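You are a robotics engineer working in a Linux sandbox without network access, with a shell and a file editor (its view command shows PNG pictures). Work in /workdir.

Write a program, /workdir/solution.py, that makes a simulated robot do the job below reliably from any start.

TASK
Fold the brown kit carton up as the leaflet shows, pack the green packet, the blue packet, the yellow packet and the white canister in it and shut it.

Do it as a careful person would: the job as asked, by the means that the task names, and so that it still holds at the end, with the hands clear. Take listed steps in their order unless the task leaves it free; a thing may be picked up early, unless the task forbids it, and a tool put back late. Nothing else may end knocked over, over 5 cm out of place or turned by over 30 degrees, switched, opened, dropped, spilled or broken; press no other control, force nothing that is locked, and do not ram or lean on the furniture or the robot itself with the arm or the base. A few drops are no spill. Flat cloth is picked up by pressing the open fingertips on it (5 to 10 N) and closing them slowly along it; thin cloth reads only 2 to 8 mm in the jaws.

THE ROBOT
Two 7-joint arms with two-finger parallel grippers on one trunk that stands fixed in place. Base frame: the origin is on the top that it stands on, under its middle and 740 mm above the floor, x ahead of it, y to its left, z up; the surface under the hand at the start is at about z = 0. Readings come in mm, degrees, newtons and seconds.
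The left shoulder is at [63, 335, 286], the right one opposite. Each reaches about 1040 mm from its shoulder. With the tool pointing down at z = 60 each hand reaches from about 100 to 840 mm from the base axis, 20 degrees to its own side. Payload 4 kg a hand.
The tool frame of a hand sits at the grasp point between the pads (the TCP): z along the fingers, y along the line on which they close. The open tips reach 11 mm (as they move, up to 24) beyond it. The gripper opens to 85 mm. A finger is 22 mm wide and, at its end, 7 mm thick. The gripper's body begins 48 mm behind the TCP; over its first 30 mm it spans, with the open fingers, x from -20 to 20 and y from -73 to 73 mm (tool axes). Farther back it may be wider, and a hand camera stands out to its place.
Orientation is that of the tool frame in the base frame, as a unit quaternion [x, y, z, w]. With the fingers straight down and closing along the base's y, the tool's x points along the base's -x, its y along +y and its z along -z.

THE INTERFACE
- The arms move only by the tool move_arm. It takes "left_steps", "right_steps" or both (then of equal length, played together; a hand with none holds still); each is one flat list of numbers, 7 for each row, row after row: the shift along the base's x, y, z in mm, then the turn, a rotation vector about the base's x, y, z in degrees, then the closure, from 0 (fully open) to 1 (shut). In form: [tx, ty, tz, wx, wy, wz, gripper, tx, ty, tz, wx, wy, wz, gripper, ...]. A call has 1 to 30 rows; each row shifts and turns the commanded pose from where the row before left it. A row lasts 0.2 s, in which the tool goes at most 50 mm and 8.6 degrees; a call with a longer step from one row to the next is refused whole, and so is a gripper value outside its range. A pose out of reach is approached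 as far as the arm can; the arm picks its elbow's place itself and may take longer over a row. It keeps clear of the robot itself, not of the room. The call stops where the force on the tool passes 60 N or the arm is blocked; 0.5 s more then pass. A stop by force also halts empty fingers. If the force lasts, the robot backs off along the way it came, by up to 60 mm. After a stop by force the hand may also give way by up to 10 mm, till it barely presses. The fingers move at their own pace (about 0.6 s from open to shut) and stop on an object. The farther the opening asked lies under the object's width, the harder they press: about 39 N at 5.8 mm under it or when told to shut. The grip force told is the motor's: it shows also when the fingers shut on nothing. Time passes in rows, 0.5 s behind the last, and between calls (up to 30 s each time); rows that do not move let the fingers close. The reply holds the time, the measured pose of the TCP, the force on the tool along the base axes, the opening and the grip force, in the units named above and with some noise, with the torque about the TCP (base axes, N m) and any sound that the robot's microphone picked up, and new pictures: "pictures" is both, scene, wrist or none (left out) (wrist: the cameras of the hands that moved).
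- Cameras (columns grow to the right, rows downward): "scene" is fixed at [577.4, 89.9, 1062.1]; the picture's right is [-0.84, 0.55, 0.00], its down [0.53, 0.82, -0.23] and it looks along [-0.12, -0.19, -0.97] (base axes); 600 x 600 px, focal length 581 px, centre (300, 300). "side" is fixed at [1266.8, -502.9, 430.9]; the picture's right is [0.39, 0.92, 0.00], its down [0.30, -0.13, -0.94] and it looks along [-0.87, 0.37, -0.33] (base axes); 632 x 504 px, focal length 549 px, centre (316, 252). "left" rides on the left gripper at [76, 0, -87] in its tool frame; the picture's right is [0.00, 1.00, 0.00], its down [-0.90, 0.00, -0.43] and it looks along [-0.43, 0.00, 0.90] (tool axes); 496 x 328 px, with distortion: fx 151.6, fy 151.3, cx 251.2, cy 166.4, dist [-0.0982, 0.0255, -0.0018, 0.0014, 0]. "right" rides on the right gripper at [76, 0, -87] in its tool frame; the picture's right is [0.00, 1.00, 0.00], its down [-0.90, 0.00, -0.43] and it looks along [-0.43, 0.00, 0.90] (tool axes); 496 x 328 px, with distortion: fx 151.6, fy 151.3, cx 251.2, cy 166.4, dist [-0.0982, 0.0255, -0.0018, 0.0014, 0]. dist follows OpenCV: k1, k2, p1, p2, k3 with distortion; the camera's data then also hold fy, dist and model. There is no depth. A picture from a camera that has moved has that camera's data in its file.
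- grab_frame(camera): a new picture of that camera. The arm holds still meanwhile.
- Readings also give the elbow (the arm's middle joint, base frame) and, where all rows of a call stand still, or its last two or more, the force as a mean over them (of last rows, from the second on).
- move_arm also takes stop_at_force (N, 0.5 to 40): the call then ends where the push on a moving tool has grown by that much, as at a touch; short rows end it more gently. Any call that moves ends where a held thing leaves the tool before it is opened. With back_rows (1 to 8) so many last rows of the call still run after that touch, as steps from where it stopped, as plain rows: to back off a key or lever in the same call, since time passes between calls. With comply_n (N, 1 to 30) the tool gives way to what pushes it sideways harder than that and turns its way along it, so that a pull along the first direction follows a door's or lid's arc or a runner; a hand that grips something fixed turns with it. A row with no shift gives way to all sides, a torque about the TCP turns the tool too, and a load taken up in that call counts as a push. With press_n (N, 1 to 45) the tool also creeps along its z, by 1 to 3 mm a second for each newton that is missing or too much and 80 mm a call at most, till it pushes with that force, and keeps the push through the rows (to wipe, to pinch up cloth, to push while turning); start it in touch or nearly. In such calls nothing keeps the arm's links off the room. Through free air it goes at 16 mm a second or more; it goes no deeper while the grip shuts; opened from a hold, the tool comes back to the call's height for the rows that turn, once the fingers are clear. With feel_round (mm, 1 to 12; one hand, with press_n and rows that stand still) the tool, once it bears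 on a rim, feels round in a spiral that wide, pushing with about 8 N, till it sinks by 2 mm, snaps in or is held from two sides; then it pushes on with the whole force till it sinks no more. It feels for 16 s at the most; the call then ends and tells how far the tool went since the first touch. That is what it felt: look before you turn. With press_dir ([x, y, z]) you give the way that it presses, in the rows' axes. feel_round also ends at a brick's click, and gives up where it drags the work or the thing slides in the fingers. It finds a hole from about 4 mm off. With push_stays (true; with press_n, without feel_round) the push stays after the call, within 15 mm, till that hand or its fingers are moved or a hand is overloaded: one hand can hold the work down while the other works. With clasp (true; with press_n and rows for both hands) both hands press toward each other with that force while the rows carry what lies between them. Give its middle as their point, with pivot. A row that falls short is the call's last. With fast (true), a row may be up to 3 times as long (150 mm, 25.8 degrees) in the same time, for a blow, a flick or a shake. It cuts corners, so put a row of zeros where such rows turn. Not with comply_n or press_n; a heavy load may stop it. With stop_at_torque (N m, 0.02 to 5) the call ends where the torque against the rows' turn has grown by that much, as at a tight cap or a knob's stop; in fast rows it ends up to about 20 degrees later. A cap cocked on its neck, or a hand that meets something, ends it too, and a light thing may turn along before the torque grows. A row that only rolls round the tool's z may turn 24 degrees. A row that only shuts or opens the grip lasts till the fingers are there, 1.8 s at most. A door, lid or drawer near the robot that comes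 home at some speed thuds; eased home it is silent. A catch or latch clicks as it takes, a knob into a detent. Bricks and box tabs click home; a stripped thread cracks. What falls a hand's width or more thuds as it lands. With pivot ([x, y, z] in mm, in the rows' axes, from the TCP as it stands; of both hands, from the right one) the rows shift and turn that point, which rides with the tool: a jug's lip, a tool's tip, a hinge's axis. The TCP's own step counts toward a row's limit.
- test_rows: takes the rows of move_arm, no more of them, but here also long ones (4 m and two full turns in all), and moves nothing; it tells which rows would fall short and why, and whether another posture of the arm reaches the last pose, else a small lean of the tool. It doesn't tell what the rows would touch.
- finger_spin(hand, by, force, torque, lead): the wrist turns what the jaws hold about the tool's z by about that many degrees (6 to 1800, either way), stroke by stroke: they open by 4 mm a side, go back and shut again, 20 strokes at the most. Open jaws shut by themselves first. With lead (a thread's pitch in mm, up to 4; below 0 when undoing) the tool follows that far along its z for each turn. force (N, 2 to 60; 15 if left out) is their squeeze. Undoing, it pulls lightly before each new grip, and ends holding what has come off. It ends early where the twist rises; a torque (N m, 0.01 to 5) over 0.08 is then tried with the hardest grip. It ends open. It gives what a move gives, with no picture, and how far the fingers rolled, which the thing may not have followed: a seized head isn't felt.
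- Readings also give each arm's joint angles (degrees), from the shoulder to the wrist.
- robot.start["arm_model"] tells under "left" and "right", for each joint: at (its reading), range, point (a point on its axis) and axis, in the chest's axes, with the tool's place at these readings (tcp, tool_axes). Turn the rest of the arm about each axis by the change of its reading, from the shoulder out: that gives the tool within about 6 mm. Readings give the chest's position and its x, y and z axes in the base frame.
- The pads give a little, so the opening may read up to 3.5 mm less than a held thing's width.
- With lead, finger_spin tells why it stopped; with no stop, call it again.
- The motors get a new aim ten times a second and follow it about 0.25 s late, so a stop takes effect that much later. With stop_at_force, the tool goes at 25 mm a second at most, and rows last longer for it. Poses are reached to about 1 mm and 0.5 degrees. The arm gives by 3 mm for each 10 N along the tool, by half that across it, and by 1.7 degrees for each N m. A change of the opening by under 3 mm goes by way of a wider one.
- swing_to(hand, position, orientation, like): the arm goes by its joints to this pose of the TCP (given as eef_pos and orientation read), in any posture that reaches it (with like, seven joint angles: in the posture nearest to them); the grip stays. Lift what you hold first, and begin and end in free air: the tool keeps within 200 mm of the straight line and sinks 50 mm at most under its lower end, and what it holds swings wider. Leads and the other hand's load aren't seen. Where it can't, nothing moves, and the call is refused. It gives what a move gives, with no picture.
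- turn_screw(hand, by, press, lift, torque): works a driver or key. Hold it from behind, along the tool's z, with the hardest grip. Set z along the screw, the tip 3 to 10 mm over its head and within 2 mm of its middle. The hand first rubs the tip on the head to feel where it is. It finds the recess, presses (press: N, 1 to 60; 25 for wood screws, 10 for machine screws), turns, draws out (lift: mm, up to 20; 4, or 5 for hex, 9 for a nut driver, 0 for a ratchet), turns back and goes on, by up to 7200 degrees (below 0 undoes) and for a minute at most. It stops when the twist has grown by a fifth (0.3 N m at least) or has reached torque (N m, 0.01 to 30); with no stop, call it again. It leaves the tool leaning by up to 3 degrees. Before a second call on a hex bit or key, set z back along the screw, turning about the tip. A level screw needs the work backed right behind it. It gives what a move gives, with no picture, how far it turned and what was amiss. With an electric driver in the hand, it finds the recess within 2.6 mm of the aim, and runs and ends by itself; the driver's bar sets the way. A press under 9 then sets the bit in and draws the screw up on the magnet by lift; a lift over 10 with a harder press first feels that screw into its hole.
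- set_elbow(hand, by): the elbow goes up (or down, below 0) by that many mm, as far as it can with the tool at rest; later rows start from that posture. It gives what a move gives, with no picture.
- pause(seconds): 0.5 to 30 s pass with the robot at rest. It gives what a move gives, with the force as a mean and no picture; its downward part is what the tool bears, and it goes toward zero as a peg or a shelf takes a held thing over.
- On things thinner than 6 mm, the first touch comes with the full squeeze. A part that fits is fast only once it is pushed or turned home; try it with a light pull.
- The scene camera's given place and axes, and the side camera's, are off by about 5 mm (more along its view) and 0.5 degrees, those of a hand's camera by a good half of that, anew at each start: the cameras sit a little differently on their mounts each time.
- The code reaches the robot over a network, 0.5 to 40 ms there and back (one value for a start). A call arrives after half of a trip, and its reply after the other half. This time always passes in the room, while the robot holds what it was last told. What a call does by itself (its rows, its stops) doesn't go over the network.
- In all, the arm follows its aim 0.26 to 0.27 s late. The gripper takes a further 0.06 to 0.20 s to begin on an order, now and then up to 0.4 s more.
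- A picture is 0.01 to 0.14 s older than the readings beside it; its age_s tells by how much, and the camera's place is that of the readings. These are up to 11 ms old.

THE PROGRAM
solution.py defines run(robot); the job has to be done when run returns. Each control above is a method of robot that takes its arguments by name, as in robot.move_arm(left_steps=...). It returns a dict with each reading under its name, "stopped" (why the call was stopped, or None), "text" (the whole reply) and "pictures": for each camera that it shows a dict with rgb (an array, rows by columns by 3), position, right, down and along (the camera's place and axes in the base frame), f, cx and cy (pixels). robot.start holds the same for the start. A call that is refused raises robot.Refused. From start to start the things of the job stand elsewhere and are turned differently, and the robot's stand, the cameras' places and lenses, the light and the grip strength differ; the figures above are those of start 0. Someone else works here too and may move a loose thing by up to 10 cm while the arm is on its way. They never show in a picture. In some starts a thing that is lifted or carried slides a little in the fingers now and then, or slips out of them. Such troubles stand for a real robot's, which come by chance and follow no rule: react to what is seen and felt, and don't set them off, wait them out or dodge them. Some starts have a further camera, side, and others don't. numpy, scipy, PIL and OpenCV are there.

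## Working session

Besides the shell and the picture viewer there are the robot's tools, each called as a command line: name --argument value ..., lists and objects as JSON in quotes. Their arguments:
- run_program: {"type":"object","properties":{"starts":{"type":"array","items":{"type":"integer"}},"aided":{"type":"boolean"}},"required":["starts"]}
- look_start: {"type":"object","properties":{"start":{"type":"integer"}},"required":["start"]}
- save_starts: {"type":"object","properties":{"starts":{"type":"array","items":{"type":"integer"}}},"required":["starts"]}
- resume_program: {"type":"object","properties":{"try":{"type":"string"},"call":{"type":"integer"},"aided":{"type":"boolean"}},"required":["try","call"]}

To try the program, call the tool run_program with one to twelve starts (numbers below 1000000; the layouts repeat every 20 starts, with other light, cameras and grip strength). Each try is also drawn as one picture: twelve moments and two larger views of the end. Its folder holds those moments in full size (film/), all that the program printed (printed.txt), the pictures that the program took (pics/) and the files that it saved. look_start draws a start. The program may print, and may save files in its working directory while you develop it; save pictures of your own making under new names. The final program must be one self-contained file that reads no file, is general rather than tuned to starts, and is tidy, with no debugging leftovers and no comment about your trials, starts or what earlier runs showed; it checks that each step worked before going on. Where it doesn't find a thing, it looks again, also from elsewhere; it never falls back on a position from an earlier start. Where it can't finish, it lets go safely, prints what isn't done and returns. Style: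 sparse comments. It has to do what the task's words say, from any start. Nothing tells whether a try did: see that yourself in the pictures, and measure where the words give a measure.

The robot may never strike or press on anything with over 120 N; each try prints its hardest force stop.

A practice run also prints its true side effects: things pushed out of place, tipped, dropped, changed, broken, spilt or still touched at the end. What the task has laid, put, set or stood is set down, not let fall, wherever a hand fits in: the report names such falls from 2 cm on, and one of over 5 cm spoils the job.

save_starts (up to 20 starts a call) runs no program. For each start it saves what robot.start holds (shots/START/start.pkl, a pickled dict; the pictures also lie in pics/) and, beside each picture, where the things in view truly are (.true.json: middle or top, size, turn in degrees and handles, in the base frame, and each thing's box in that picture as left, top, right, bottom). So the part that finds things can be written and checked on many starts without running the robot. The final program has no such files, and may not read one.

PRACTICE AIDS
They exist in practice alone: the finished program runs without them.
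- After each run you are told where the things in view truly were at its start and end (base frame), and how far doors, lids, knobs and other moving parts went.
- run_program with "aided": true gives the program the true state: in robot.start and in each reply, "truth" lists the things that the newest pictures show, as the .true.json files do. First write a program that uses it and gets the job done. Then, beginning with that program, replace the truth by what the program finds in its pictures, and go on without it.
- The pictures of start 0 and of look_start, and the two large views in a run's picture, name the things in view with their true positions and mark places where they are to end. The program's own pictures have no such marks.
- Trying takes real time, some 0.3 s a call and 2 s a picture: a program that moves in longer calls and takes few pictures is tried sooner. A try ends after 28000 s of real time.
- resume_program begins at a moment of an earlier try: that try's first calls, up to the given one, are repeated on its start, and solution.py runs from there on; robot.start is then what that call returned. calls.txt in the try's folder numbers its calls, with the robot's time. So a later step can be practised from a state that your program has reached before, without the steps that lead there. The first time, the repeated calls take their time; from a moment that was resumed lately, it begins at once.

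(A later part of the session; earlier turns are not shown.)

```bash
cd /workdir && cat src/p3_see.py
```

```text
# ---------------------------------------------------------------- seeing

CARD_WARMTH = 0.13
CAMERA_DOUBT = {"scene": (6, 0.5), "side": (6, 0.5), "left": (2.5, 0.3), "right": (2.5, 0.3)}


def grow(mask, pixels):
    return cv2.dilate(mask.astype(np.uint8), np.ones((2 * pixels + 1,) * 2, np.uint8)) > 0


def fill(image, points, value):
    if np.isfinite(points).all():
        cv2.fillConvexPoly(image, np.round(16 * hull(points)).astype(np.int32), value, shift=4)


def sample(image, uv):
    flat = np.nan_to_num(uv, nan=-9).reshape(-1, 2)
    grid = np.resize(flat, (-(-len(flat) // 1024), 1024, 2)).astype(np.float32)
    values = cv2.remap(image, grid, None, cv2.INTER_LINEAR, borderValue=float("nan"))
    return values.ravel()[:len(flat)].reshape(uv.shape[:-1])


class Camera:
    """The lens of a camera, its colour cast and the error of its mount."""

    def __init__(self, name, picture):
        self.name = name
        self.focal = vec(picture["f"], picture.get("fy", picture["f"]))
        self.centre = vec(picture["cx"], picture["cy"]) - 0.5
        self.dist = vec(*picture.get("dist", [0] * 5))
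        self.error = np.zeros(6)
        rgb = picture["rgb"].reshape(-1, 3) + 1.0
        chroma = rgb / rgb.mean(1, keepdims=True)
        lit = (rgb.mean(1) > 50) & (rgb.max(1) < 245)
        self.cast = np.median(chroma[lit], 0)
        for _ in range(3):
            self.cast = np.median(chroma[lit & (np.abs(chroma - self.cast).max(1) < 0.05)], 0)
        rows, columns = picture["rgb"].shape[:2]
        self.coarse = self.rays(np.stack(np.meshgrid(np.arange(1.5, columns, 4), np.arange(1.5, rows, 4)), -1))

    def distort(self, xy):
        k1, k2, p1, p2, k3 = self.dist
        x, y = xy[..., 0], xy[..., 1]
        r2 = x * x + y * y
        scale = np.where(r2 < 9, 1 + r2 * (k1 + r2 * (k2 + r2 * k3)), np.nan)
        return np.stack([x * scale + 2 * p1 * x * y + p2 * (r2 + 2 * x * x),
                         y * scale + 2 * p2 * x * y + p1 * (r2 + 2 * y * y)], -1)

    def rays(self, uv):
        seen = (uv - self.centre) / self.focal
        xy = seen.copy()
        for _ in range(25):
            xy += 0.5 * np.nan_to_num(seen - self.distort(xy))
        rays = np.concatenate([xy, np.ones_like(xy[..., :1])], -1)
        return rays / norm(rays)[..., None]


class View:
    """One picture, sorted by colour, with the parts that the robot hides marked blind."""

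    def __init__(self, camera, picture, balls):
        self.camera = camera
        self.given = pose(np.column_stack([picture[k] for k in ("right", "down", "along")]), picture["position"])
        rgb = picture["rgb"].astype(np.float32) / camera.cast.astype(np.float32)
        self.bright = rgb.mean(2)
        red, green, blue = np.moveaxis(rgb / (3 * self.bright[..., None] + 6), -1, 0)
        self.warmth = red - blue
        self.neutral = np.maximum(np.abs(self.warmth), np.abs(green - 1 / 3)) < 0.05
        greenish = green - np.maximum(red, blue) > 0.035
        self.colours = {
            "green packet": greenish,
            "blue packet": (blue - red > 0.09) & (self.bright > 0.25 * np.median(self.bright)),
            "yellow packet": (self.warmth > 0.08) & (green - blue > 0.6 * self.warmth + 0.016) & ~grow(greenish, 2),
        }
        self.dark = (self.bright < 0.6 * np.median(self.bright)) & (self.warmth < 0.05)
        self.hidden = self.covered_by(balls)
        self.card = None

    def pose(self, error=None):
        error = self.camera.error if error is None else error
        return self.given @ pose(Rotation.from_rotvec(np.radians(error[3:])).as_matrix(), error[:3])

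    def project(self, points, error=None):
        T = self.pose(error)
        local = (points - T[:3, 3]) @ T[:3, :3]
        depth = np.where(local[..., 2:] > 5, local[..., 2:], np.nan)
        return self.camera.distort(local[..., :2] / depth) * self.camera.focal + self.camera.centre

    def point_at(self, uv, z):
        T = self.pose()
        ray = T[:3, :3] @ self.camera.rays(uv)
        return T[:3, 3] + ray * (z - T[2, 3]) / min(ray[2], -1e-3)

    def full_size(self, coarse):
        return cv2.resize(coarse.astype(np.uint8), self.bright.shape[::-1], interpolation=cv2.INTER_NEAREST) > 0

    def covered_by(self, balls):
        centres = apply(np.linalg.inv(self.given), balls[:, :3])
        along = self.camera.coarse @ centres.T
        return self.full_size(((along > 0) & (norm(centres) ** 2 - along ** 2 < balls[:, 3] ** 2)).any(-1))

    def covered_by_leaflet(self, leaflet, margin=20):
        T = np.linalg.inv(leaflet) @ self.pose()
        rays = self.camera.coarse @ T[:3, :3].T
        normals = vec(X, -X, Y, Z, -Z, (0, -0.883, 0.470))
        gaps = vec(210, 210, 96, 265, -margin, 85) + margin - normals @ T[:3, 3]
        speed = rays @ normals.T + 1e-9
        enter, leave = np.where(speed < 0, gaps / speed, 0).max(-1), np.where(speed > 0, gaps / speed, 1e9).min(-1)
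        return self.full_size(enter < leave)

    def sort_out(self, leaflet):
        """Make the card image: 1 on card, 0 off it and NaN where the picture cannot tell."""
        if leaflet is not None:
            self.hidden = self.hidden | self.covered_by_leaflet(leaflet)
        coloured = cv2.morphologyEx(sum(self.colours.values()).astype(np.uint8), cv2.MORPH_OPEN, np.ones((2, 2)))
        blind = self.hidden | grow(self.dark, 1) | grow(coloured, 3)
        self.card = np.where(blind, np.nan, np.clip(self.warmth / CARD_WARMTH, -0.2, 1.2)).astype(np.float32)

    def draw(self, slabs):
        """Number each pixel by the panel seen there, from 1."""
        image = np.zeros(self.bright.shape, np.uint8)
        eye = self.given[:3, 3]
        order = sorted(enumerate(slabs.values(), 1),
                       key=lambda s: (s[1][..., 2].max() > 8, -norm(s[1].mean((0, 1)) - eye)))
        for number, slab in order:
            rim = slab + np.linspace(0, 1, 4, endpoint=False)[:, None, None, None] * (np.roll(slab, -1, 1) - slab)
            uv = self.project(rim.reshape(-1, 3))
            uv = uv[np.isfinite(uv).all(1)]
            if len(uv) > 2:
                fill(image, uv, number)
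        return image


def match_on_table(views, image_of, points, weights, cell):
    """The table pose at which weighted sample points best match an image of evidence (-1 to 1)."""
    xs, ys = np.arange(-700, 1300, cell), np.arange(-1400, 1400, cell)
    grid = np.stack(np.meshgrid(xs, ys, indexing="ij"), -1)
    images = [image_of(view) for view in views]
    maps = {}
    for z in set(points[:, 2]):
        spots = np.concatenate([grid, np.full(grid.shape[:2] + (1,), z)], -1)
        seen = np.stack([sample(image, view.project(spots)) for view, image in zip(views, images)])
        maps[z] = np.nansum(seen, 0) / (np.isfinite(seen).sum(0) + 0.5)
    rim = int(norm(points[:, :2]).max() / cell) + 1
    best = -np.inf, None
    for yaw in np.arange(0, 360, cell / 2):
        total, cells = 0, np.round(points @ turn(Z, yaw).T / cell).astype(int)[:, :2] + rim
        for (i, j), z, weight in zip(cells, points[:, 2], weights):
            total = total + weight * maps[z][i:len(xs) - 2 * rim + i, j:len(ys) - 2 * rim + j]
        i, j = np.unravel_index(total.argmax(), total.shape)
        if total[i, j] > best[0]:
            best = total[i, j], vec(xs[i + rim], ys[j + rim], yaw)
    return best[0] / np.abs(weights).sum(), best[1]


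def find_carton(views, carton):
    """Search the whole table for a carton that is folded as far as this one."""
    slabs = carton.moved((0, 0, 0)).slabs().values()
    grid = np.stack(np.meshgrid(np.arange(-325, 215, 20), np.arange(-170, 171, 20)), -1).reshape(-1, 2)
    away = np.stack([outside(hull(slab.reshape(-1, 3)), grid) for slab in slabs])
    heights = vec(*[10 * round(slab[..., 2].mean() / 10) + CARD for slab in slabs])
    points = np.column_stack([grid, np.where(away < 1, heights[:, None], CARD).max(0)])
    near = away.min(0) < 35
    score, place = match_on_table(views, lambda view: 2 * np.clip(view.card, 0, 1) - 1,
                                  points[near], np.where(away.min(0)[near] < 1, 1.0, -1.0), 10)
    return carton.moved(place) if score > 0.35 else None


def find_leaflet(views, carton):
    """The best match for the leaflet's cream board, as its score and its frame."""
    def paper(view):
        warm = np.clip((cv2.blur(view.warmth, (5, 5)) - 0.012) / 0.02, -1, 1)
        return np.where(view.hidden | view.dark | grow(view.draw(carton.slabs()), 4), np.nan, warm).astype(np.float32)

    across, up = np.meshgrid(np.linspace(-255, 255, 18), np.linspace(-0.08, 1.08, 8))
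    across, up = across.ravel(), up.ravel()
    points = np.column_stack([across, -96 + 141 * up - 10 * (up < 0), np.maximum(0, 265 * up)])
    on_board = (np.abs(across) < 210) & (up > 0) & (up < 1)
    score, place = match_on_table(views, paper, points, np.where(on_board, 1.0, -1.05), 12)
    return score, on_table(*place)


def outline_samples():
    names, ends = [], []
    for name, panel in PANELS.items():
        for a, b in zip(panel.outline, np.roll(panel.outline, -1, 0)):
            length = norm(b - a)
            for t in np.arange(5, length - 3, 7):
                names.append(name)
                ends.append((a + (b - a) * t / length, a + (b - a) * (t + 2) / length))
    return vec(*[list(PANELS).index(name) for name in names]).astype(int), vec(*ends)


EDGE_PANEL, EDGE_ENDS = outline_samples()


def panel_points(carton, panel, points):
    frames = carton.panel_frames()
    T = np.stack([frames[name] for name in PANELS])[panel]
    return (T[:, :3, :3] @ points[..., None])[..., 0] + T[:, :3, 3]


def measure_edges(view, carton, reach):
    """Find the carton's silhouette within reach pixels of where the model has it."""
    shape = (view.draw(carton.slabs()) > 0).astype(np.float32)
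    faces = np.stack([at_height(EDGE_ENDS[:, 0], z) for z in (0.1, CARD)])
    uv = np.stack([view.project(panel_points(carton, EDGE_PANEL, face)) for face in faces])
    ahead = view.project(panel_points(carton, EDGE_PANEL, at_height(EDGE_ENDS[:, 1], CARD))) - uv[1]
    normal = ahead[:, ::-1] * (1, -1) / norm(ahead)[:, None]
    normal *= np.where(sample(shape, uv[1] + 3 * normal) > sample(shape, uv[1] - 3 * normal), -1, 1)[:, None]
    outer = (((uv[1] - uv[0]) * normal).sum(1) > 0).astype(int), np.arange(len(normal))
    points, uv = faces[outer], uv[outer]
    model = sample(shape, uv[:, None] + vec(-4, -1.5, 1.7, 3, 5)[:, None] * normal[:, None])
    keep = (model[:, :2].min(1) > 0.6) & (model[:, 2:].max(1) < 0.3)
    steps = np.arange(-reach - 4, reach + 4.1, 0.5)
    windows = np.lib.stride_tricks.sliding_window_view(
        sample(view.card, uv[:, None] + steps[:, None] * normal[:, None]), 17, axis=1)
    drop = np.nan_to_num(windows[..., :8].mean(-1) - windows[..., 9:].mean(-1))
    at = (drop - 0.01 * np.abs(steps[8:-8])).argmax(1)
    window = windows[np.arange(len(at)), at]
    inner, beyond = window[:, :3].mean(1), window[:, -3:].mean(1)
    keep &= np.isfinite(window).all(1)
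    in_sight = keep.sum()
    keep &= (inner > 0.65) & (beyond < 0.3)
    cover = (window[keep] - beyond[keep, None]) / (inner - beyond)[keep, None]
    offset = steps[at[keep]] + 0.5 * cover.sum(1) - 0.25
    return EDGE_PANEL[keep], points[keep], normal[keep], (uv[keep] * normal[keep]).sum(1) + offset, in_sight


def fit_carton(views, carton, loose=(), calibrate=False, reaches=(8, 4, 2)):
    """Fit the carton's place, the loose bends and, if asked, the camera mounts to the silhouettes.

    Each picture may also shift a little. Gives the model and the share of the outline in sight that agrees with it.
    """
    cameras = list({view.camera for view in views}) if calibrate else []
    parts = np.cumsum((3, len(loose), 2 * len(views)))
    start = np.concatenate([carton.place, [carton.bends[name] for name in loose],
                            np.zeros(2 * len(views) + 6 * len(cameras))])
    doubt = np.concatenate([(10, 10, 4), [5] * len(loose), [0.1 if calibrate else 0.35] * (2 * len(views)),
                            *[np.repeat(CAMERA_DOUBT[c.name], 3) for c in cameras]])
    x = np.concatenate([start[:parts[-1]], *[c.error for c in cameras]])

    def unpack(x):
        place, bends, shifts, errors = np.split(x, parts)
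        for camera, error in zip(cameras, errors.reshape(-1, 6)):
            camera.error = error
        return carton.moved(place).bent(dict(zip(loose, bends))), shifts.reshape(-1, 2)

    def misses(x):
        model, shifts = unpack(x)
        return np.nan_to_num(np.concatenate([
            ((view.project(panel_points(model, panel, points)) + by) * normal).sum(1) - seen
            for view, by, (panel, points, normal, seen, _) in zip(views, shifts, edges)]))

    def residuals(x, scale):
        miss = misses(x)
        return np.r_[np.sign(miss) * scale * np.sqrt(np.log1p((miss / scale) ** 2)), 0.5 * (x - start) / doubt]

    for reach in reaches:
        edges = [measure_edges(view, unpack(x)[0], reach) for view in views]
        x = least_squares(residuals, x, bounds=(start - 5 * doubt, start + 5 * doubt), x_scale=doubt, max_nfev=12,
                          args=(0.25 * reach,)).x
    return unpack(x)[0], (np.abs(misses(x)) < 1.2).sum() / max(20, sum(e[-1] for e in edges))


def misfit(views, carton, regions):
    """How badly a model explains the pictures' colour and shading within the given regions."""
    slabs, total = carton.slabs(), 0.0
    for view, region in zip(views, regions):
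        panel = view.draw(slabs)[region]
        shade = np.log(view.bright[region] + 5)
        mean = np.bincount(panel, shade) / np.maximum(np.bincount(panel), 1)
        total += np.abs(np.clip(view.card[region], 0, 1) - (panel > 0)).sum()
        total += 3 * np.minimum(np.abs(shade - mean[panel]), 0.25).sum()
    return total


def choose(views, models):
    """The index of the model that the pictures bear out best."""
    regions = []
    for view in views:
        drawn = np.stack([view.draw(model.slabs()) for model in models])
        regions.append(grow((drawn != drawn[0]).any(0), 4) & np.isfinite(view.card))
    return int(np.argmin([misfit(views, model, regions) for model in models]))


def thing_outline(name):
    thing = THINGS[name]
    if thing.length == thing.width:
        return np.column_stack([cos(np.arange(0, 360, 30)), sin(np.arange(0, 360, 30))]) * thing.width / 2
    return rectangle(-thing.length, thing.length, -thing.width, thing.width) / 2


def blobs(mask):
    mask = cv2.morphologyEx(mask.astype(np.uint8), cv2.MORPH_CLOSE, np.ones((3, 3)))
    contours = cv2.findContours(mask, cv2.RETR_EXTERNAL, cv2.CHAIN_APPROX_SIMPLE)[0]
    pixel = rectangle(-0.3, 0.3, -0.3, 0.3)
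    return [hull((c + pixel).reshape(-1, 2)) for c in contours if cv2.contourArea(cv2.convexHull(c)) > 25]


def share(mask, polygon):
    inside = np.zeros(mask.shape, np.uint8)
    fill(inside, polygon, 1)
    return mask[inside > 0].mean()


def middle(polygon):
    m = cv2.moments(polygon.astype(np.float32))
    return vec(m["m10"], m["m01"]) / m["m00"]


def overlap(a, b):
    a, b = a.astype(np.float32), b.astype(np.float32)
    both = cv2.intersectConvexConvex(a, b)[0]
    return both / (cv2.contourArea(a) + cv2.contourArea(b) - both)


def sightings(view, name, white, blind):
    """Blobs that have the thing's colour and silhouette, as (weight, x, y, yaw)."""
    outline = thing_outline(name)
    shapes = [np.vstack([at_height(outline, 0), at_height(outline, THING_HEIGHT)])]
    if name in view.colours:
        colour, yaws = view.colours[name], np.arange(0, 180, 4)
        candidates = [blob for blob in blobs(colour) + blobs(colour | white)
                      if share(colour, blob) > 0.2 and share(white, blob) > 0.06]
    else:
        packets = np.zeros(white.shape, np.uint8)
        for blob in itertools.chain(*map(blobs, view.colours.values())):
            fill(packets, blob, 1)
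        candidates, yaws = blobs(white & view.neutral & ~grow(packets, 1)), [0]
        shapes.append(at_height(outline, THING_HEIGHT))
    found = []
    for blob in candidates:
        centre, tried = middle(blob), []
        if np.isnan(sample(blind, blob)).any() or norm(view.point_at(centre, 0)) > 1100:
            continue
        for shape, yaw in itertools.product(shapes, yaws):
            spot = view.point_at(centre, shape[:, 2].mean())
            uv = view.project(apply(on_table(*spot[:2], yaw), shape))
            if np.isfinite(uv).all():
                drawn = hull(uv)
                off = middle(drawn) - centre
                tried.append((overlap(drawn - off, blob), yaw, *(centre - off), spot[2]))
        if tried and max(tried)[0] > 0.72:
            fit, yaw, u, v, z = max(tried)
            spot, eye = view.point_at(vec(u, v), z), view.given[:3, 3]
            steep, size = eye[2] / norm(eye - spot), np.sqrt(cv2.contourArea(blob.astype(np.float32)))
            found.append(((fit - 0.68) * steep ** 2 * size, *spot[:2], yaw))
    return found


def find_things(views, carton, names):
    """The place (x, y, yaw) of each of these things that the views show."""
    raised = {name: slab for name, slab in carton.slabs().items() if slab[..., 2].max() > 60}
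    seen = {name: [] for name in names}
    for view in views:
        blind = view.hidden | (view.draw(raised) > 0)
        blind[[0, 1, -2, -1]] = blind[:, [0, 1, -2, -1]] = True
        ground = cv2.medianBlur(np.clip(view.bright, 0, 255).astype(np.uint8), 61)
        white = (view.bright > 1.2 * np.maximum(ground, np.median(view.bright))) & (view.warmth < 0.09)
        for name in names:
            seen[name] += sightings(view, name, white, np.where(blind, np.nan, 0).astype(np.float32))
    places = {}
    for name in names:
        found = vec(*seen[name])
        if len(found):
            agree = norm(found[:, None, 1:3] - found[:, 1:3]) < 20
            weight, x, y, yaw = found[agree[(agree @ found[:, 0]).argmax()]].T
            weight = weight ** 2 / (weight ** 2).sum()
            places[name] = vec(weight @ x, weight @ y, atan(weight @ sin(2 * yaw), weight @ cos(2 * yaw)) / 2)
    return places
```

```bash
cd /workdir && cat src/p4_paths.py; ls runs/064_start601 runs/064_start601/pics | head -30; head -30 runs/064_start601/calls.txt | cut -c1-220
```

```text
# ---------------------------------------------------------------- how the hands meet the carton

Aim = namedtuple("Aim", "T gap")
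HOVER = 110


def finger_reach(gap):
    return np.sqrt(57.5 ** 2 - (0.502 * gap - 5.7) ** 2) - 33


def aim(point, axes, gap=0.0, ahead=0.0):
    """The tool pose that puts the middle of the fingertips, or a spot ahead of it, at a point."""
    return Aim(pose(axes, point - axes @ vec(ahead, 0, finger_reach(gap))), gap)


def lean(toward, deg):
    return turn(np.cross(Z, toward), deg)


def poses(aims):
    return np.stack([a.T for a in aims])


class Press:
    """Shut fingertips that hold the card down, leaning away from the other hand."""

    def __init__(self, spot, toward, tilt, flip):
        self.spot, self.flip = spot, flip
        self.axes = lean(toward, tilt) @ upright(flip * toward)
        self.keys = [self.at(HOVER), self.at(0)]

    def at(self, z):
        return aim(vec(*self.spot, z), self.axes, ahead=11 * self.flip)


def presses(spot, away):
    return [Press(spot, turn(Z, skew) @ away, tilt, flip)
            for skew, tilt in ((0, 22), (35, 22), (-35, 22), (0, 10)) for flip in SIGNS]


class Edge:
    """Shut fingertips that work a panel with their narrow face, placed from its crease."""

    def __init__(self, name, length, flip, tilt=20, aside=0):
        self.name, self.length, self.flip, self.tilt = name, length, flip, tilt
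        self.out = PANELS[name].out
        self.crease = PANELS[name].crease * (1, 1, 0) + aside * Y

    def at(self, out, z, tilt=0):
        axes = lean(self.out, tilt) @ upright(self.flip * self.out)
        return aim(self.crease + out * self.out + z * Z, axes, ahead=-11 * self.flip)

    def ramp(self, bite, radius):
        """Get under the edge of a loosened panel and lift it to 60 degrees, sliding in to the radius."""
        r = self.length
        path = [self.at(r + 10, 12), self.at(r + 10, 3), self.at(r + 6, -0.5), self.at(r, -0.5)]
        path += [self.at(r - bite, -0.5)] * 2
        for a in np.arange(0, 61, 3 if r > 80 else 5)[1:]:
            tilt = min(self.tilt, 0.8 * np.degrees(np.arcsin(min(1, r * sin(a) / 22))))
            d = np.interp(a, (25, 60), (r - bite, radius))
            path.append(self.at(d * cos(a), d * sin(a) - 0.5, tilt))
        return path

    def behind(self, radius, angle, tilt, height=CREASE_Z):
        """Against the outer face of a panel that stands at this angle on a crease at this height."""
        return self.at(radius * cos(angle) + 1.5 * sin(angle), height + radius * sin(angle) - 1.5 * cos(angle), tilt)


class Fold(Edge):
    """Bends one short panel past the angle that it is to keep."""

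    def __init__(self, name, length, flip, peak, tilt=20):
        super().__init__(name, length, flip, tilt)
        radius = length - (14 if length > 45 else 10)
        self.push = [self.behind(radius, a, tilt * np.clip((160 - a) / 60, 0, 1)) for a in np.linspace(70, peak, 9)]
        self.path = self.ramp(6, radius) + self.push
        self.leave = [self.at(-5, 35), self.at(10, 60, tilt / 2), self.at(15, HOVER, tilt)]
        self.keys = [self.at(length + 10, HOVER), self.path[3], self.push[0], self.push[-1], self.leave[-1]]


class Roll(Edge):
    """Raises the front wall with all that hangs on it, and pushes the inner wall over."""

    def __init__(self, flip):
        super().__init__("front", 103.5, flip, 25)
        self.path = self.ramp(8, 85) + [self.at(85 * cos(a), CREASE_Z + 85 * sin(a), 25) for a in range(65, 96, 5)]
        self.push = [self.at(-3 - 35 * sin(b) + 1.5 * cos(b), 50.8 + 35 * cos(b) + 1.5 * sin(b),
                             25 * min(1, (130 - b) / 60)) for b in range(15, 76, 15)]
        self.leave = [self.at(-30, 70, 25), self.at(0, 100, 25), self.at(45, HOVER + 10, 25)]
        self.keys = [self.at(113, HOVER), self.path[3], self.path[18], self.path[-1], self.push[-1], self.leave[-1]]


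class Lid(Edge):
    """Shut fingertips behind the lid, so near to its crease that the back wall goes up before the lid bends."""

    def __init__(self, aside):
        super().__init__("back", 223, 1, 25, aside)
        path = self.path(30, 0)
        self.keys = [self.at(245, 190, 45), path[1], path[2], path[-8], path[-1],
                     self.at(0, 35, 7), self.at(20, HOVER, 7)]

    def path(self, back, rest):
        """From these bends of back wall and lid until the wings are in. A lid that keeps a bend is pushed lower."""
        radius = np.interp(rest, (5, 30), (62, 36))
        bends = [(angle, rest + 0.2 * max(0, angle - back)) for angle in np.linspace(max(12, back - 15), 90, 16)]
        bends += [(90, bend) for bend in np.linspace(min(bends[-1][1], 60), 67, 8)[1:]]
        path = []
        for wall, lid in bends:
            tilt = np.interp(wall + lid, (45, 90), (45, 25))
            T, _ = self.behind(radius, wall + lid, tilt, CREASE_Z + WALL * sin(wall))
            path.append(Aim(shift(WALL * cos(wall) * self.out) @ T, 0))
        return [self.at(245, 100, 45), Aim(shift(20 * self.out) @ path[0].T @ shift(-70 * Z), 0), *path]


class EarJaws:
    """Open jaws: one finger swings an ear inward, and both then squeeze it against its side wall."""

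    def __init__(self, end, side, flip):
        axes, gap = upright(flip * X), 48

        def swing(a, z=13.5):
            along, inward = vec(end * cos(a), -side * sin(a), 0), vec(-end * sin(a), -side * cos(a), 0)
            corner = vec(end * 68.3, side * 92.5, z) + (44 if a > 0 else 38) * along - 1.5 * inward
            return aim(corner + vec(end * 11, side * (gap / 2 + 7 * np.clip((100 - a) / 20, 0, 1)), 0), axes, gap)

        def pinch(width, z=12):
            return aim(vec(end * 41, side * (93 - width / 2), z), axes, width)

        self.path = [swing(-40, 80)] + [swing(-40)] * 2 + [swing(a) for a in np.linspace(-20, 130, 16)]
        self.path += [pinch(38)] * 2 + [pinch(23)] * 3
        self.leave = [pinch(38)] * 3 + [pinch(38, HOVER)]
        self.keys = [swing(-40, HOVER), swing(-40), swing(90), pinch(23), self.leave[-1]]


class WallJaws:
    """Jaws astride the front wall, closing along the carton's x."""

    def __init__(self, flip, y=0, aside=0):
        self.y, self.axes = y, lean(Y, aside) @ upright(flip * Y)
        self.sink = 11 * abs(sin(aside))
        self.keys = [self.at(68, HOVER, 40), self.at(68, 28, 40)]

    def at(self, x, z, gap, tilt=0):
        return aim(vec(x, self.y, z + self.sink), lean(X, tilt) @ self.axes, gap)


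class Lock(WallJaws):
    """One finger swings the inner wall in while the other stands the front wall up; then both pinch them together."""

    def __init__(self, flip):
        super().__init__(flip)
        self.over = [self.inner(*key) for key in (
            (150, 68, 66, 20), (108, 70, 66, 25), (85, 74, 66, 30), (62, 74, 66, 35), (47, 70, 62, 35),
            (40, 66, 53, 35), (35, 60, 46, 30))]
        self.down = [self.inner(*key) for key in (
            (33, 52, 44.5, 22), (33, 44, 43, 17), (34.5, 35, 40.5, 12), (38, 25.5, 37, 8), (43, 17, 31.5, 4),
            (48, 12.5, 26, 0), (51, 11, 22, -2))]
        # Rocking the jaws lifts the tabs over the base, and then draws them down into their slots.
        self.rock = [self.at(x, z, 0, tilt) for x, z, tilt in (
            (65, 11.5, -2), (66, 12.5, 2), (67.5, 13.5, 6), (68.5, 14, 10),
            (68.5, 14, 5), (68.5, 13.5, 0), (68, 13, -2))]
        self.keys = [self.inner(150, HOVER + 20, 66, 20), *self.over[::3], self.down[2], self.down[-1], self.rock[3]]

    def inner(self, x, z, gap, tilt):
        return self.at(x + gap / 2 * cos(tilt), z - gap / 2 * sin(tilt), gap, tilt)


class Tuck(WallJaws):
    """Holds a corner of the front wall, then steers the flap in with one finger and the lid with the other."""

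    LID_CREASE, LID, GAP = vec(-75.5, 50.5), 133.4, 70

    def __init__(self, side, flip, aside):
        super().__init__(flip, side * 45, side * aside)
        self.corner = WallJaws(flip, side * 80, side * 28)
        self.over = [self.corner.at(69, 66, 0), self.corner.at(100, 66, 0), self.corner.at(100, 130, 0),
                     *[self.at(41, 125, self.GAP)] * 3, self.at(41, 105, self.GAP), self.at(40, 92, self.GAP)]
        self.home = [self.at(x, z, self.GAP) for x, z in ((29, 56), (40, 55), (40, 51), (40, 47.5))]
        self.keys = [self.corner.at(69, HOVER + 20, 0), self.corner.at(69, 50, 0),
                     self.over[3], self.over[-1], self.astride(18, 101, 33), self.home[-1]]

    def astride(self, slope, bend, reach):
        """One fingertip on the lid at this slope, the other this far along the flap at this bend."""
        def unit(deg):
            return vec(cos(deg), sin(deg))

        tip = self.LID_CREASE + self.LID * unit(slope) + reach * unit(slope - bend) + 1.5 * unit(slope - bend + 90)
        below = (self.LID_CREASE - tip) @ unit(slope + 90)
        tilt = np.degrees(np.arcsin(below / self.GAP)) - slope
        return self.at(*(tip - self.GAP / 2 * unit(-tilt)), self.GAP, tilt)

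    def steer(self, bend):
        keys = (24, 72, 29), (23, 86, 32), (21.5, bend - 4, 33), (21, bend, 33), (17, bend, 31), (13, bend - 2, 24)
        return [self.astride(*key) for key in keys] + [self.at(25.5, 59.5, self.GAP, 4)]


class WingJaws:
    """Jaws that pinch an upright wing and so turn lid and back wall about the back wall's crease."""

    PEAK, REST = 70, 35

    def __init__(self, side, tilt):
        self.side, self.axes = side, lean(-X, tilt) @ upright(X)
        self.keys = [self.at(0, 55, HOVER), self.at(0, 55), self.at(self.REST, 0), self.at(self.PEAK, 0),
                     self.at(self.REST, 55, 55)]

    def at(self, angle, gap, lift=0):
        T, _ = aim(vec(-198, self.side * (88.5 + 11.5 * gap / 55), 15 + lift), self.axes, gap)
        return Aim(about(PANELS["back"].crease, Y, angle) @ T, gap)


class Step:
    """The ways in which one hand may hold the carton while the other works on it."""

    def __init__(self, holds, works, together=None):
        self.holds, self.works = holds, works
        self.keys = [np.stack([poses(way.keys) for way in ways]) for ways in (holds, works)]
        self.together = np.transpose(together or [(1, key) for key in range(len(works[0].keys))])
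        order = np.add.outer(np.linspace(0, 3, len(holds)), np.linspace(0, 3, len(works)))
        self.costs = {hand: order for hand in HANDS}

    def plan(self, planner, carton, failed=()):
        """Ways that are like one that has failed are rated lower."""
        costs = {hand: cost.copy() for hand, cost in self.costs.items()}
        for holder, i, j in failed:
            costs[holder][i] += 3
            costs[holder][:, j] += 3
        return planner.two_hands(*[carton.frame @ keys for keys in self.keys], self.together, costs)


class Packing:
    """One hand reaches every thing's place in the carton."""

    keys = np.stack([poses([aim(vec(*thing.slot, z), upright(flip * X)) for thing in THINGS.values() for z in (9, 70)])
                     for flip in SIGNS])

    def plan(self, planner, carton):
        return [planner.one_hand(carton.frame @ self.keys, dict.fromkeys(HANDS), -4)]


def wall_grips():
    return [WallJaws(flip, 0, aside) for aside in (0, 20, -20) for flip in SIGNS]


TRAY_STEPS = {
    "front": Step(presses((-25, 0), -X), [Roll(flip) for flip in SIGNS]),
    "inner": Step(presses((-36, 0), -X), [Lock(flip) for flip in SIGNS]),
    **{("side", s): Step(presses((0, -s * 40), -s * Y), [Fold(("side", s), WALL, flip, 149) for flip in SIGNS])
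       for s in SIGNS},
    **{("ear", end, s): Step(presses((0, -s * 40), -s * Y), [EarJaws(end, s, flip) for flip in SIGNS])
       for s in SIGNS for end in SIGNS},
}
LID_STEPS = {
    "lid": Step([Tuck(s, flip, aside) for aside in (20, 0) for s in SIGNS for flip in SIGNS],
                [Lid(s * 18) for s in SIGNS],
                [(1, 0), (1, 1), (1, 2), (1, 3), (1, 4), (0, 4), (2, 4), (3, 4), (3, 6), (4, 5), (5, 5)]),
    "flap": Step(presses((-185, 0), X), [Fold("flap", 40, flip, 95) for flip in SIGNS]),
    **{("wing", s): Step(presses((-203, -s * 42), -s * Y),
                         [Fold(("wing", s), 39.5, flip, 152, tilt) for tilt in (20, 12) for flip in SIGNS])
       for s in SIGNS},
    "back": Step([WallJaws(flip, s * 30, s * aside) for aside in (15, 30) for s in SIGNS for flip in SIGNS],
                 [WingJaws(s, tilt) for tilt in (45, 33) for s in SIGNS]),
    "packing": Packing(),
}

# A stage has its steps, the spots that need the table under them, the spots where fingers come down beside
# the card, and which of the gaps in Job.clearances must be open.
Stage = namedtuple("Stage", "steps support fingers clear")
TRAY_STAGE = Stage(TRAY_STEPS, vec((73, 0), (40, 70), (-60, 70), (-60, -70), (40, -70)),
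                   vec((198, 0), *[(x, s * y) for s in SIGNS for x, y in ((0, 162), (108, 174), (-108, 174))]),
                   [0, 1, 2, 6])
LID_STAGE = Stage(LID_STEPS, rectangle(-235, 60, -80, 80),
                  vec((-316, 0), (-328, 0), (-203, 148), (-203, -148), (95, 0)), slice(None))
runs/064_start601:
calls.txt
film
film.png
pics
printed.txt
solution.py

runs/064_start601/pics:
000_left.json
000_left.png
000_right.json
000_right.png
000_scene.json
000_scene.png
000_side.json
000_side.png
007_scene.json
007_scene.png
008_right.json
008_right.png
009_left.json
009_left.png
010_side.json
010_side.png
012_left.json
012_left.png
016_left.json
016_left.png
020_right.json
1 1.6 s move_arm
2 2.5 s move_arm
3 10.3 s swing_to
4 18.2 s swing_to
5 18.2 s grab_frame
6 18.3 s grab_frame
7 18.3 s grab_frame
8 18.4 s grab_frame
9 21.5 s swing_to
10 21.5 s grab_frame
11 24.2 s swing_to
12 26.7 s swing_to
13 26.7 s grab_frame
14 29.4 s swing_to
15 32.3 s swing_to
16 32.3 s grab_frame
17 35.4 s swing_to
18 38.0 s swing_to
19 38.0 s grab_frame
20 40.7 s swing_to
21 46.2 s swing_to
22 50.4 s swing_to
23 50.4 s grab_frame
24 59.7 s swing_to
25 59.7 s grab_frame
26 62.6 s swing_to
27 65.5 s swing_to
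28 71.5 s swing_to
29 71.5 s grab_frame
30 81.7 s swing_to
```

```bash
cd /workdir && cat src/p5_move.py; cat dev/dbg.py; cat dev/lk.sh dev/lg.sh; ls dev; cat runs/064_start601/printed.txt | tail -15
```

```text
# ---------------------------------------------------------------- moving

def other(hand):
    return HANDS[hand == "left"]


def raised(target, by):
    return Aim(shift(by * Z) @ target.T, target.gap)


def between(a, b, share):
    spin = Rotation.from_matrix(b[:3, :3] @ a[:3, :3].T).as_rotvec()
    return pose(Rotation.from_rotvec(share * spin).as_matrix() @ a[:3, :3], a[:3, 3] + share * (b[:3, 3] - a[:3, 3]))


def difference(a, b):
    """Shift and rotation vector from pose a to pose b."""
    return b[:3, 3] - a[:3, 3], np.degrees(Rotation.from_matrix(b[:3, :3] @ a[:3, :3].T).as_rotvec())


class Hands:
    """Drives both arms and keeps the latest readings."""

    def __init__(self, robot, planner):
        self.robot, self.planner = robot, planner
        self.reading = robot.start
        self.aims = {hand: Aim(self.pose(hand), min(85, self.width(hand))) for hand in HANDS}
        self.heard = ""

    def pose(self, hand):
        axes = Rotation.from_quat(self.reading[hand + "_orientation"]).as_matrix()
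        return pose(axes, self.reading[hand + "_eef_pos"])

    def lag(self, hand):
        return self.pose(hand)[:3, 3] - self.aims[hand].T[:3, 3]

    def force(self, hand):
        return vec(*self.reading[hand + "_force"])

    def width(self, hand):
        return self.reading[hand + "_grip_width"]

    def angles(self, hand):
        return self.planner.arms[hand].signs * self.reading[hand + "_joint angles"]

    def balls(self, hand):
        T = self.pose(hand)
        links = vec(*self.reading[hand + "_elbow"]), T[:3, 3] - HAND * T[:3, 2], T[:3, 3], T[:3, :3]
        return np.column_stack([self.planner.arms[hand].balls_on(*links), RADII])

    def call(self, control, **arguments):
        try:
            self.reading = {**self.reading, "stopped": None, **getattr(self.robot, control)(**arguments)}
        except self.robot.Refused as refusal:
            raise Setback(f"{control} was refused: {refusal}") from refusal
        if self.reading["stopped"]:
            self.aims = {hand: Aim(self.pose(hand), self.aims[hand].gap) for hand in HANDS}
        self.heard += self.reading["text"]
        return self.reading["stopped"]

    def pause(self, seconds):
        self.call("pause", seconds=seconds)

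    def move(self, paths, step=45, settle=2, touch=None):
        """Lead each hand through its aims, in step with the other. With touch (N), tell if it met something."""
        rows = {hand: [self.aims[hand]] for hand in paths}
        for i in range(max(map(len, paths.values()))):
            legs = {hand: (rows[hand][-1].T, path[min(i, len(path) - 1)]) for hand, path in paths.items()}
            sizes = [norm(vec(*difference(T, goal.T))) / (step, 8) for T, goal in legs.values()]
            count = max(1, int(np.ceil(np.max(sizes))))
            for hand, (T, goal) in legs.items():
                rows[hand] += [Aim(between(T, goal.T, (k + 1) / count), goal.gap) for k in range(count)]
        rows = {hand: row[1:] + row[-1:] * settle for hand, row in rows.items()}
        for first in range(0, max(map(len, rows.values())), 30):
            before, arguments = dict(self.aims), {"stop_at_force": touch} if touch else {}
            for hand, row in rows.items():
                steps = []
                for target in row[first:first + 30]:
                    steps += [*np.concatenate(difference(self.aims[hand].T, target.T)), 1 - target.gap / 85]
                    self.aims[hand] = target
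                arguments[hand + "_steps"] = vec(*steps).tolist()
            stopped = self.call("move_arm", **arguments)
            if stopped and "held thing" in stopped:
                row_number = re.search(r"row (\d+)", stopped)
                first += max(0, int(row_number.group(1)) - 3) if row_number else 0
                return self.move({h: rows[h][first:] if h in rows else [before[h]] for h in HANDS}, step, 0, touch)
            if stopped and touch:
                return True
            if stopped:
                raise Setback(f"the arm was stopped: {stopped}")
            for hand in rows:
                if f"{hand} hand out of reach" in self.reading["text"]:
                    missed = norm(self.lag(hand))
                    self.aims[hand] = Aim(self.pose(hand), self.aims[hand].gap)
                    if missed > 12:
                        raise Setback("the arm fell short")
        return False

    def set_gap(self, hand, gap):
        self.move({hand: [Aim(self.aims[hand].T, gap)]}, settle=3)

    def swing(self, hand, T, q):
        like, orientation = self.planner.arms[hand].signs * q, Rotation.from_matrix(T[:3, :3]).as_quat()
        for _ in range(3):
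            stopped = self.call("swing_to", hand=hand, position=T[:3, 3].tolist(), orientation=orientation.tolist(),
                                like=like.tolist())
            if not stopped:
                self.aims[hand] = Aim(T, self.aims[hand].gap)
                return
            if "held thing" not in stopped:
                break
        raise Setback(f"the arm was stopped: {stopped}")

    def travel(self, hand, q, obstacles, target=None):
        """Swing to a posture through free air, in hops short enough to keep the tool on the planned way."""
        arm = self.planner.arms[hand]

        def hops(a, b):
            points = arm.links(np.linspace(a, b, 9))[2]
            bulge = norm(points - np.linspace(points[0], points[-1], 9)).max()
            sag = min(points[0, 2], points[-1, 2]) - points[:, 2].min()
            return [b] if bulge < 110 and sag < 25 else hops(a, (a + b) / 2) + hops((a + b) / 2, b)

        route = self.planner.route(hand, self.angles(hand), q, np.vstack([obstacles, self.balls(other(hand))]))
        postures = [p for a, b in zip(route, route[1:]) for p in hops(a, b)]
        for p in postures[:-1]:
            self.swing(hand, arm.tool_pose(p), p)
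        self.swing(hand, target.T if target else arm.tool_pose(q), q)
        if target and abs(target.gap - self.aims[hand].gap) > 1:
            self.set_gap(hand, target.gap)


class Eyes:
    def __init__(self, hands):
        self.hands = hands
        self.cameras = {name: Camera(name, picture) for name, picture in hands.robot.start["pictures"].items()
                        if name in CAMERA_DOUBT}

    def look(self, names=None):
        views = []
        for name in names or self.cameras:
            if name in self.cameras:
                self.hands.call("grab_frame", camera=name)
                body = [self.hands.balls(hand)[len(HAND_BALLS) * (hand == name):] for hand in HANDS]
                body = np.vstack(body + [arm.column for arm in self.hands.planner.arms.values()]) + (0, 0, 0, 7)
                body[:, 3] = np.minimum(body[:, 3], 62)
                views.append(View(self.cameras[name], self.hands.reading["pictures"][name], body))
                views[-1].sort_out(self.hands.planner.leaflet)
        return views


class Table:
    """What is known of the table's top: it is convex, and things stand on it."""

    def __init__(self, points):
        self.known = hull(points)
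        self.brinks = []

    def outward(self, spot):
        slope = outside(self.known, spot + np.eye(2)) - outside(self.known, spot)
        return slope / norm(slope)

    def doubt(self, points):
        """How far points lie beyond the known part: more near a spot without table, and infinite behind it."""
        doubt = np.maximum(0, outside(self.known, points))
        for spot in self.brinks:
            apex = spot - 15 * self.outward(spot)
            shadow = hull(np.vstack([apex, apex + 20 * (spot - self.known)]))
            doubt[(doubt > 0) & ((points[:, :2] - apex) @ self.outward(spot) > 0)] += 150
            doubt[(doubt > 0) & (outside(shadow, points) < 0)] = np.inf
        return doubt

    def learn(self, spot, there):
        if there:
            self.known = hull(np.vstack([self.known, spot + rectangle(-3, 3, -3, 3)]))
        else:
            self.brinks.append(spot)


import pickle, base64, traceback, time
np.set_printoptions(precision=1, suppress=True, linewidth=200)
TRUE = {"base": "", "front": "front wall", "top": "wall top", "inner": "inner wall", "back": "back wall", "lid": "lid", "flap": "flap"}
for _s, _n in ((1, "right"), (-1, "left")):
    TRUE.update({("side", _s): _n + " side", ("wing", _s): _n + " lid wing", ("ear", 1, _s): _n + " front ear", ("ear", -1, _s): _n + " back ear"})
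def ab(n): return n[:2] if isinstance(n, str) else n[0][0] + "".join("+-"[k < 0] for k in n[1:])
TR = {}; LOG = []; SHOWN = {}
def log(*a):
    LOG.append(" ".join(map(str, a))); open("log.txt", "a").write(LOG[-1] + "\n")
def tbend(n):
    t = TR.get(TRUE[n]) or next((v for k, v in TR.items() if n == "flap" and "flap" in k), None)
    return t and t.get("now")
_call = Hands.call
def call(self, control, **k):
    self.n = getattr(self, "n", 0) + 1
    if self.n > 1400: raise RuntimeError("too many calls")
    try: r = _call(self, control, **k)
    except Setback as e: log("  REFUSED", e); raise
    TR.update({t["name"].replace("brown kit carton", "").strip(): t for t in self.reading.get("truth", [])})
    extra = [l for l in self.reading["text"].split("\n") if l and control != "grab_frame" and not l.startswith(("time_s", "left_", "right_", "chest", "left joints", "right joints", "truth", "stops so"))]
    if extra: log("  !", self.n, control, str(extra)[:170])
    return r
Hands.call = call
_fit = fit_carton
def fit_carton(*a, **k):
    r = _fit(*a, **k); SHOWN["agree"] = r[1]; return r
def report(job, tag):
    c = job.carton; t = TR.get(""); out = [f"  {job.hands.n} {job.hands.reading['time_s']:.0f}s {tag} a{SHOWN.get('agree', 0):.2f}", c.place.round()]
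    if t: out.append("err %s" % np.r_[(c.place[:2] - t["centre"][:2]) @ c.frame[:2, :2], wrap(c.place[2] - t["yaw"] + 90)])
    for n in list(PANELS)[1:]:
        tb = tbend(n); v = (c.bends[n], -999 if tb is None else tb)
        if np.abs(vec(*v) - SHOWN.get(n, (0, -999 if tb is None else 0))).max() > 2.5: SHOWN[n] = v; out.append(f"{ab(n)}={v[0]:.0f}" + ("" if tb is None else f"/{tb:.0f}"))
    log(*out)
def wrapm(name, before=None, after=None):
    f = getattr(Job, name)
    def g(self, *a, **k):
        if before: before(self, *a, **k)
        r = f(self, *a, **k)
        if after: after(self, r, *a, **k)
        return r
    setattr(Job, name, g)
wrapm("look", after=lambda j, r, *a, **k: report(j, "look"))
wrapm("survey", after=lambda j, r: (report(j, "survey"), log("  cams", *[f"{n}{c.error}" for n, c in j.eyes.cameras.items()], "leaflet", None if j.planner.leaflet is None else (j.planner.leaflet[:2, 3], TR.get("carton leaflet", {}).get("centre")))))
_swing = Hands.swing
def swing(self, hand, T, q):
    before = self.angles(hand); _swing(self, hand, T, q)
    if np.abs(self.angles(hand) - q).max() > 20: log("  swing off", self.n, hand, q.round(), self.angles(hand).round())
    self.q = getattr(self, "q", {}); self.q[hand] = self.angles(hand)
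Hands.swing = swing
_route = Planner.route
def route(self, hand, start, goal, obstacles):
    try: return _route(self, hand, start, goal, obstacles)
    except Setback: log("  noroute", hand, start.round(), goal.round()); pickle.dump((hand, start, goal, obstacles), open("noroute.pkl", "wb")); raise
Planner.route = route
def things(j, r, *a, **k):
    bad = [f"{n[0]}:{norm(p[:2] - TR[n]['centre'][:2]):.0f}/{wrap(2 * (p[2] - TR[n]['yaw'])) / 2 * (n[0] != 'w'):.0f}" for n, p in r.items() if n in TR]
    if bad or not TR: log("    things", *bad, *([f"{n[0]}{p.round()}" for n, p in r.items()] if not TR else []))
wrapm("note_things", after=things)
wrapm("best_station", after=lambda j, r, st, steps, R: log("  station", r[0], {ab(k[0]): round(v) for k, v in R.items() if k[1:] == tuple(r[0])}))
wrapm("carry", before=lambda j, n, t, *a: log("  carry", n, j.things[n][1], vec(*t[0])))
wrapm("engage", after=lambda j, r, n: log("  engage", r[0], r[2], type(r[1]).__name__, "F", j.hands.force(r[0]).round()))
def did(j, r, hand, path, **k):
    C = j.carton.frame; T = np.linalg.inv(C) @ j.hands.pose(hand)
    log("      do", j.hands.n, hand[0], (T[:3, 3] + finger_reach(max(0, j.hands.width(hand))) * T[:3, 2]).round(1), "F", (j.hands.force(hand) @ C[:3, :3]).round(), "w%.1f" % j.hands.width(hand), "q3 %.0f>%.0f q6 %.0f" % (getattr(j.hands, "q", {}).get(hand, [0] * 7)[2], *j.hands.angles(hand)[[2, 5]]), *(["oF", (j.hands.force(other(hand)) @ C[:3, :3]).round()] if other(hand) not in j.parked else []), *peek(j))
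PEEK = []
def peek(j):
    if not PEEK: return []
    for c in PEEK[0].split():
        if c in j.eyes.cameras: j.hands.call("grab_frame", camera=c)
    t = TR.get("")
    return [f"{ab(n)}={tbend(n)}" for n in PEEK[1:]] + ([((vec(*t["centre"]) - j.carton.frame[:3, 3]) @ j.carton.frame[:3, :3]).round()] if t else [])
wrapm("do", after=did)
wrapm("lock_front", before=lambda j: PEEK.__setitem__(slice(None), ["scene side", "front", "top", "inner"] if TR else []), after=lambda j, r: PEEK.clear())
_gap = Hands.set_gap
def set_gap(self, hand, gap):
    _gap(self, hand, gap)
    if gap == 0: log("      do shut", self.n, hand, self.width(hand))
Hands.set_gap = set_gap
wrapm("shut", before=lambda j: PEEK.__setitem__(slice(None), ["scene side", "back", "lid", "flap", ("wing", 1), ("wing", -1)] if TR else []))
_learn = Table.learn
def learn(self, spot, there): log("  probe", spot, there); _learn(self, spot, there)
Table.learn = learn
_print = print
def print(*a): log("PRINT", *a); _print(*a)

def snapshot(job, i):
    j = job
    return dict(i=i, t=j.hands.reading["time_s"], n=getattr(j.hands, "n", 0), aims={h: tuple(a) for h, a in j.hands.aims.items()}, carton=j.carton and (j.carton.place, j.carton.bends),
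                table=j.table and (j.table.known, j.table.brinks), stage=j.stage and j.stage is TRAY_STAGE, things=dict(j.things), packed=list(j.packed), set=j.set, parked=set(j.parked),
                leaflet=j.planner.leaflet, cams={n: (c.error, c.cast) for n, c in j.eyes.cameras.items()})
def run(robot):
    hist, first = [], 0
    if RESUME:
        now = dict(robot.start); start = dict(RESUME["start"], **{k: v for k, v in now.items() if k != "pictures"})
        for p in start["pictures"].values(): p["rgb"] = np.full(p.pop("shape"), 120, np.uint8)
        class R:
            def __getattr__(s, k): return start if k == "start" else getattr(robot, k)
        job = j = Job(R()); k = min(RESUME["hist"], key=lambda k: abs(k["t"] - now["time_s"])); first = k["i"]; hist = RESUME["hist"][:first]
        log("resumed", k["t"], now["time_s"]); j.hands.n = k["n"]
        j.hands.aims = {h: Aim(*a) for h, a in k["aims"].items()}; j.carton = Carton(*k["carton"]); j.table = Table(k["table"][0]); j.table.brinks = k["table"][1]
        j.stage = {None: None, True: TRAY_STAGE, False: LID_STAGE}[k["stage"]]; j.things, j.packed, j.parked = k["things"], k["packed"], k["parked"]
        j.planner.leaflet, j.planner.floor, j.set = k["leaflet"], 55, k.get("set", {})
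        for n, (e, c) in k["cams"].items(): j.eyes.cameras[n].error, j.eyes.cameras[n].cast = e, c
        keep = RESUME_START
    else:
        job = Job(robot)
        if NOSIDE and int(robot.start["left_eef_pos"][0] * 10) % 2: job.eyes.cameras.pop("side", None)
        log("cameras", list(job.eyes.cameras))
        keep = {k: robot.start[k] for k in ("arm_model", "chest position")}
        keep["pictures"] = {n: dict({k: v for k, v in p.items() if k != "rgb"}, shape=p["rgb"].shape) for n, p in robot.start["pictures"].items()}
    t0 = time.time()
    for i, (title, action, *args) in list(enumerate(job.steps()))[first:LAST]:
        hist.append(snapshot(job, i)); pickle.dump(dict(start=keep, hist=hist), open("state.pkl", "wb"))
        log(f"STEP {i} call {hist[-1]['n']} t={hist[-1]['t']:.0f} real={time.time() - t0:.0f}", title, *args)
        try:
            job.attempt(action, *args) if RETRY else action(*args)
        except (GiveUp, Setback) as e:
            print("FAILED", i, title, args, repr(e)); return
        except Exception:
            print("CRASH", i, title, traceback.format_exc()[-900:]); return
    hist.append(snapshot(job, i + 1)); pickle.dump(dict(start=keep, hist=hist), open("state.pkl", "wb"))
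    print("END call", job.hands.n, "real %.0f" % (time.time() - t0), *[f"{ab(n)}={tbend(n):.0f}" for n in list(PANELS)[1:] if tbend(n) is not None])
#!/bin/bash
awk '/^STEP 8/{f=1} /^STEP 9/{f=0} f' runs/$1/log.txt | grep -E "      do|click|PRINT" | grep -v "do shut" | python3 -c "
import sys,re
out=[]
for l in sys.stdin:
    m=re.match(r' +do \d+ (.) \[(.*?)\] F \[(.*?)\] w([-\d.]+).*?fr=([-\d.]+) to=([-\d.]+) in=([-\d.]+)',l)
    if m:
        p=[float(v) for v in m[2].split()]; F=[float(v) for v in m[3].split()]
        out.append('x%.0fz%.0f F%.0f,%.0f w%.0f %.0f,%.0f,%.0f'%(p[0],p[2],F[0],F[2],float(m[4]),float(m[5]),float(m[6]),float(m[7])))
    elif 'PRINT' in l: out.append(l.strip()[6:50])
    elif 'click' in l: out.append('CLICK*%d'%l.count('click'))
print(' | '.join(out[:${2:-60}]))"
#!/bin/bash
# lg.sh run[_start] [grep -v pattern] [tail]
r=${1%%_*}; s='*'; [[ $1 == *_* ]] && s=${1#*_}
for d in /workdir/runs/$(printf %03d $r)_start$s; do echo "== $(basename $d)"; grep -Ev "${2:-      do}" $d/log.txt | cut -c1-${W:-190} | tail -${3:-70}; done
build.py
dbg.py
e1.py
e10.py
e11.py
e12.py
e13.py
e14.py
e2.py
e3.py
e4.py
e5.py
e6.py
e7.py
e8.py
e9.py
ed.py
kin.py
lay.py
lg.sh
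lib0.py
lk.sh
mk.py
off.py
prim.py
sheet.py
ts.py
ts2.py
tst.py
tv.py
tv2.py
viz.py
x1.py
x_fail.py
x_lock.py
x_mom.py
x_seat.py
Setback: the jaws did not get the blue packet alone
Setback: the fingers slide off the card's edge
Setback: the fingers slide off the card's edge
Setback: the fingers slide off the card's edge
Setback: the tabs did not click home
Setback: the tabs did not click home
Setback: the tabs did not click home
Setback: the tabs did not click home
Setback: the tabs did not click home
Setback: the tabs did not click home
Gave up: GiveUp('the tabs did not click home'). Not done: locking the front wall, creasing the wings, creasing the flap, raising the back wall, packing the green packet, packing the blue packet, packing the yellow packet, packing the white canister, shutting the lid.
```

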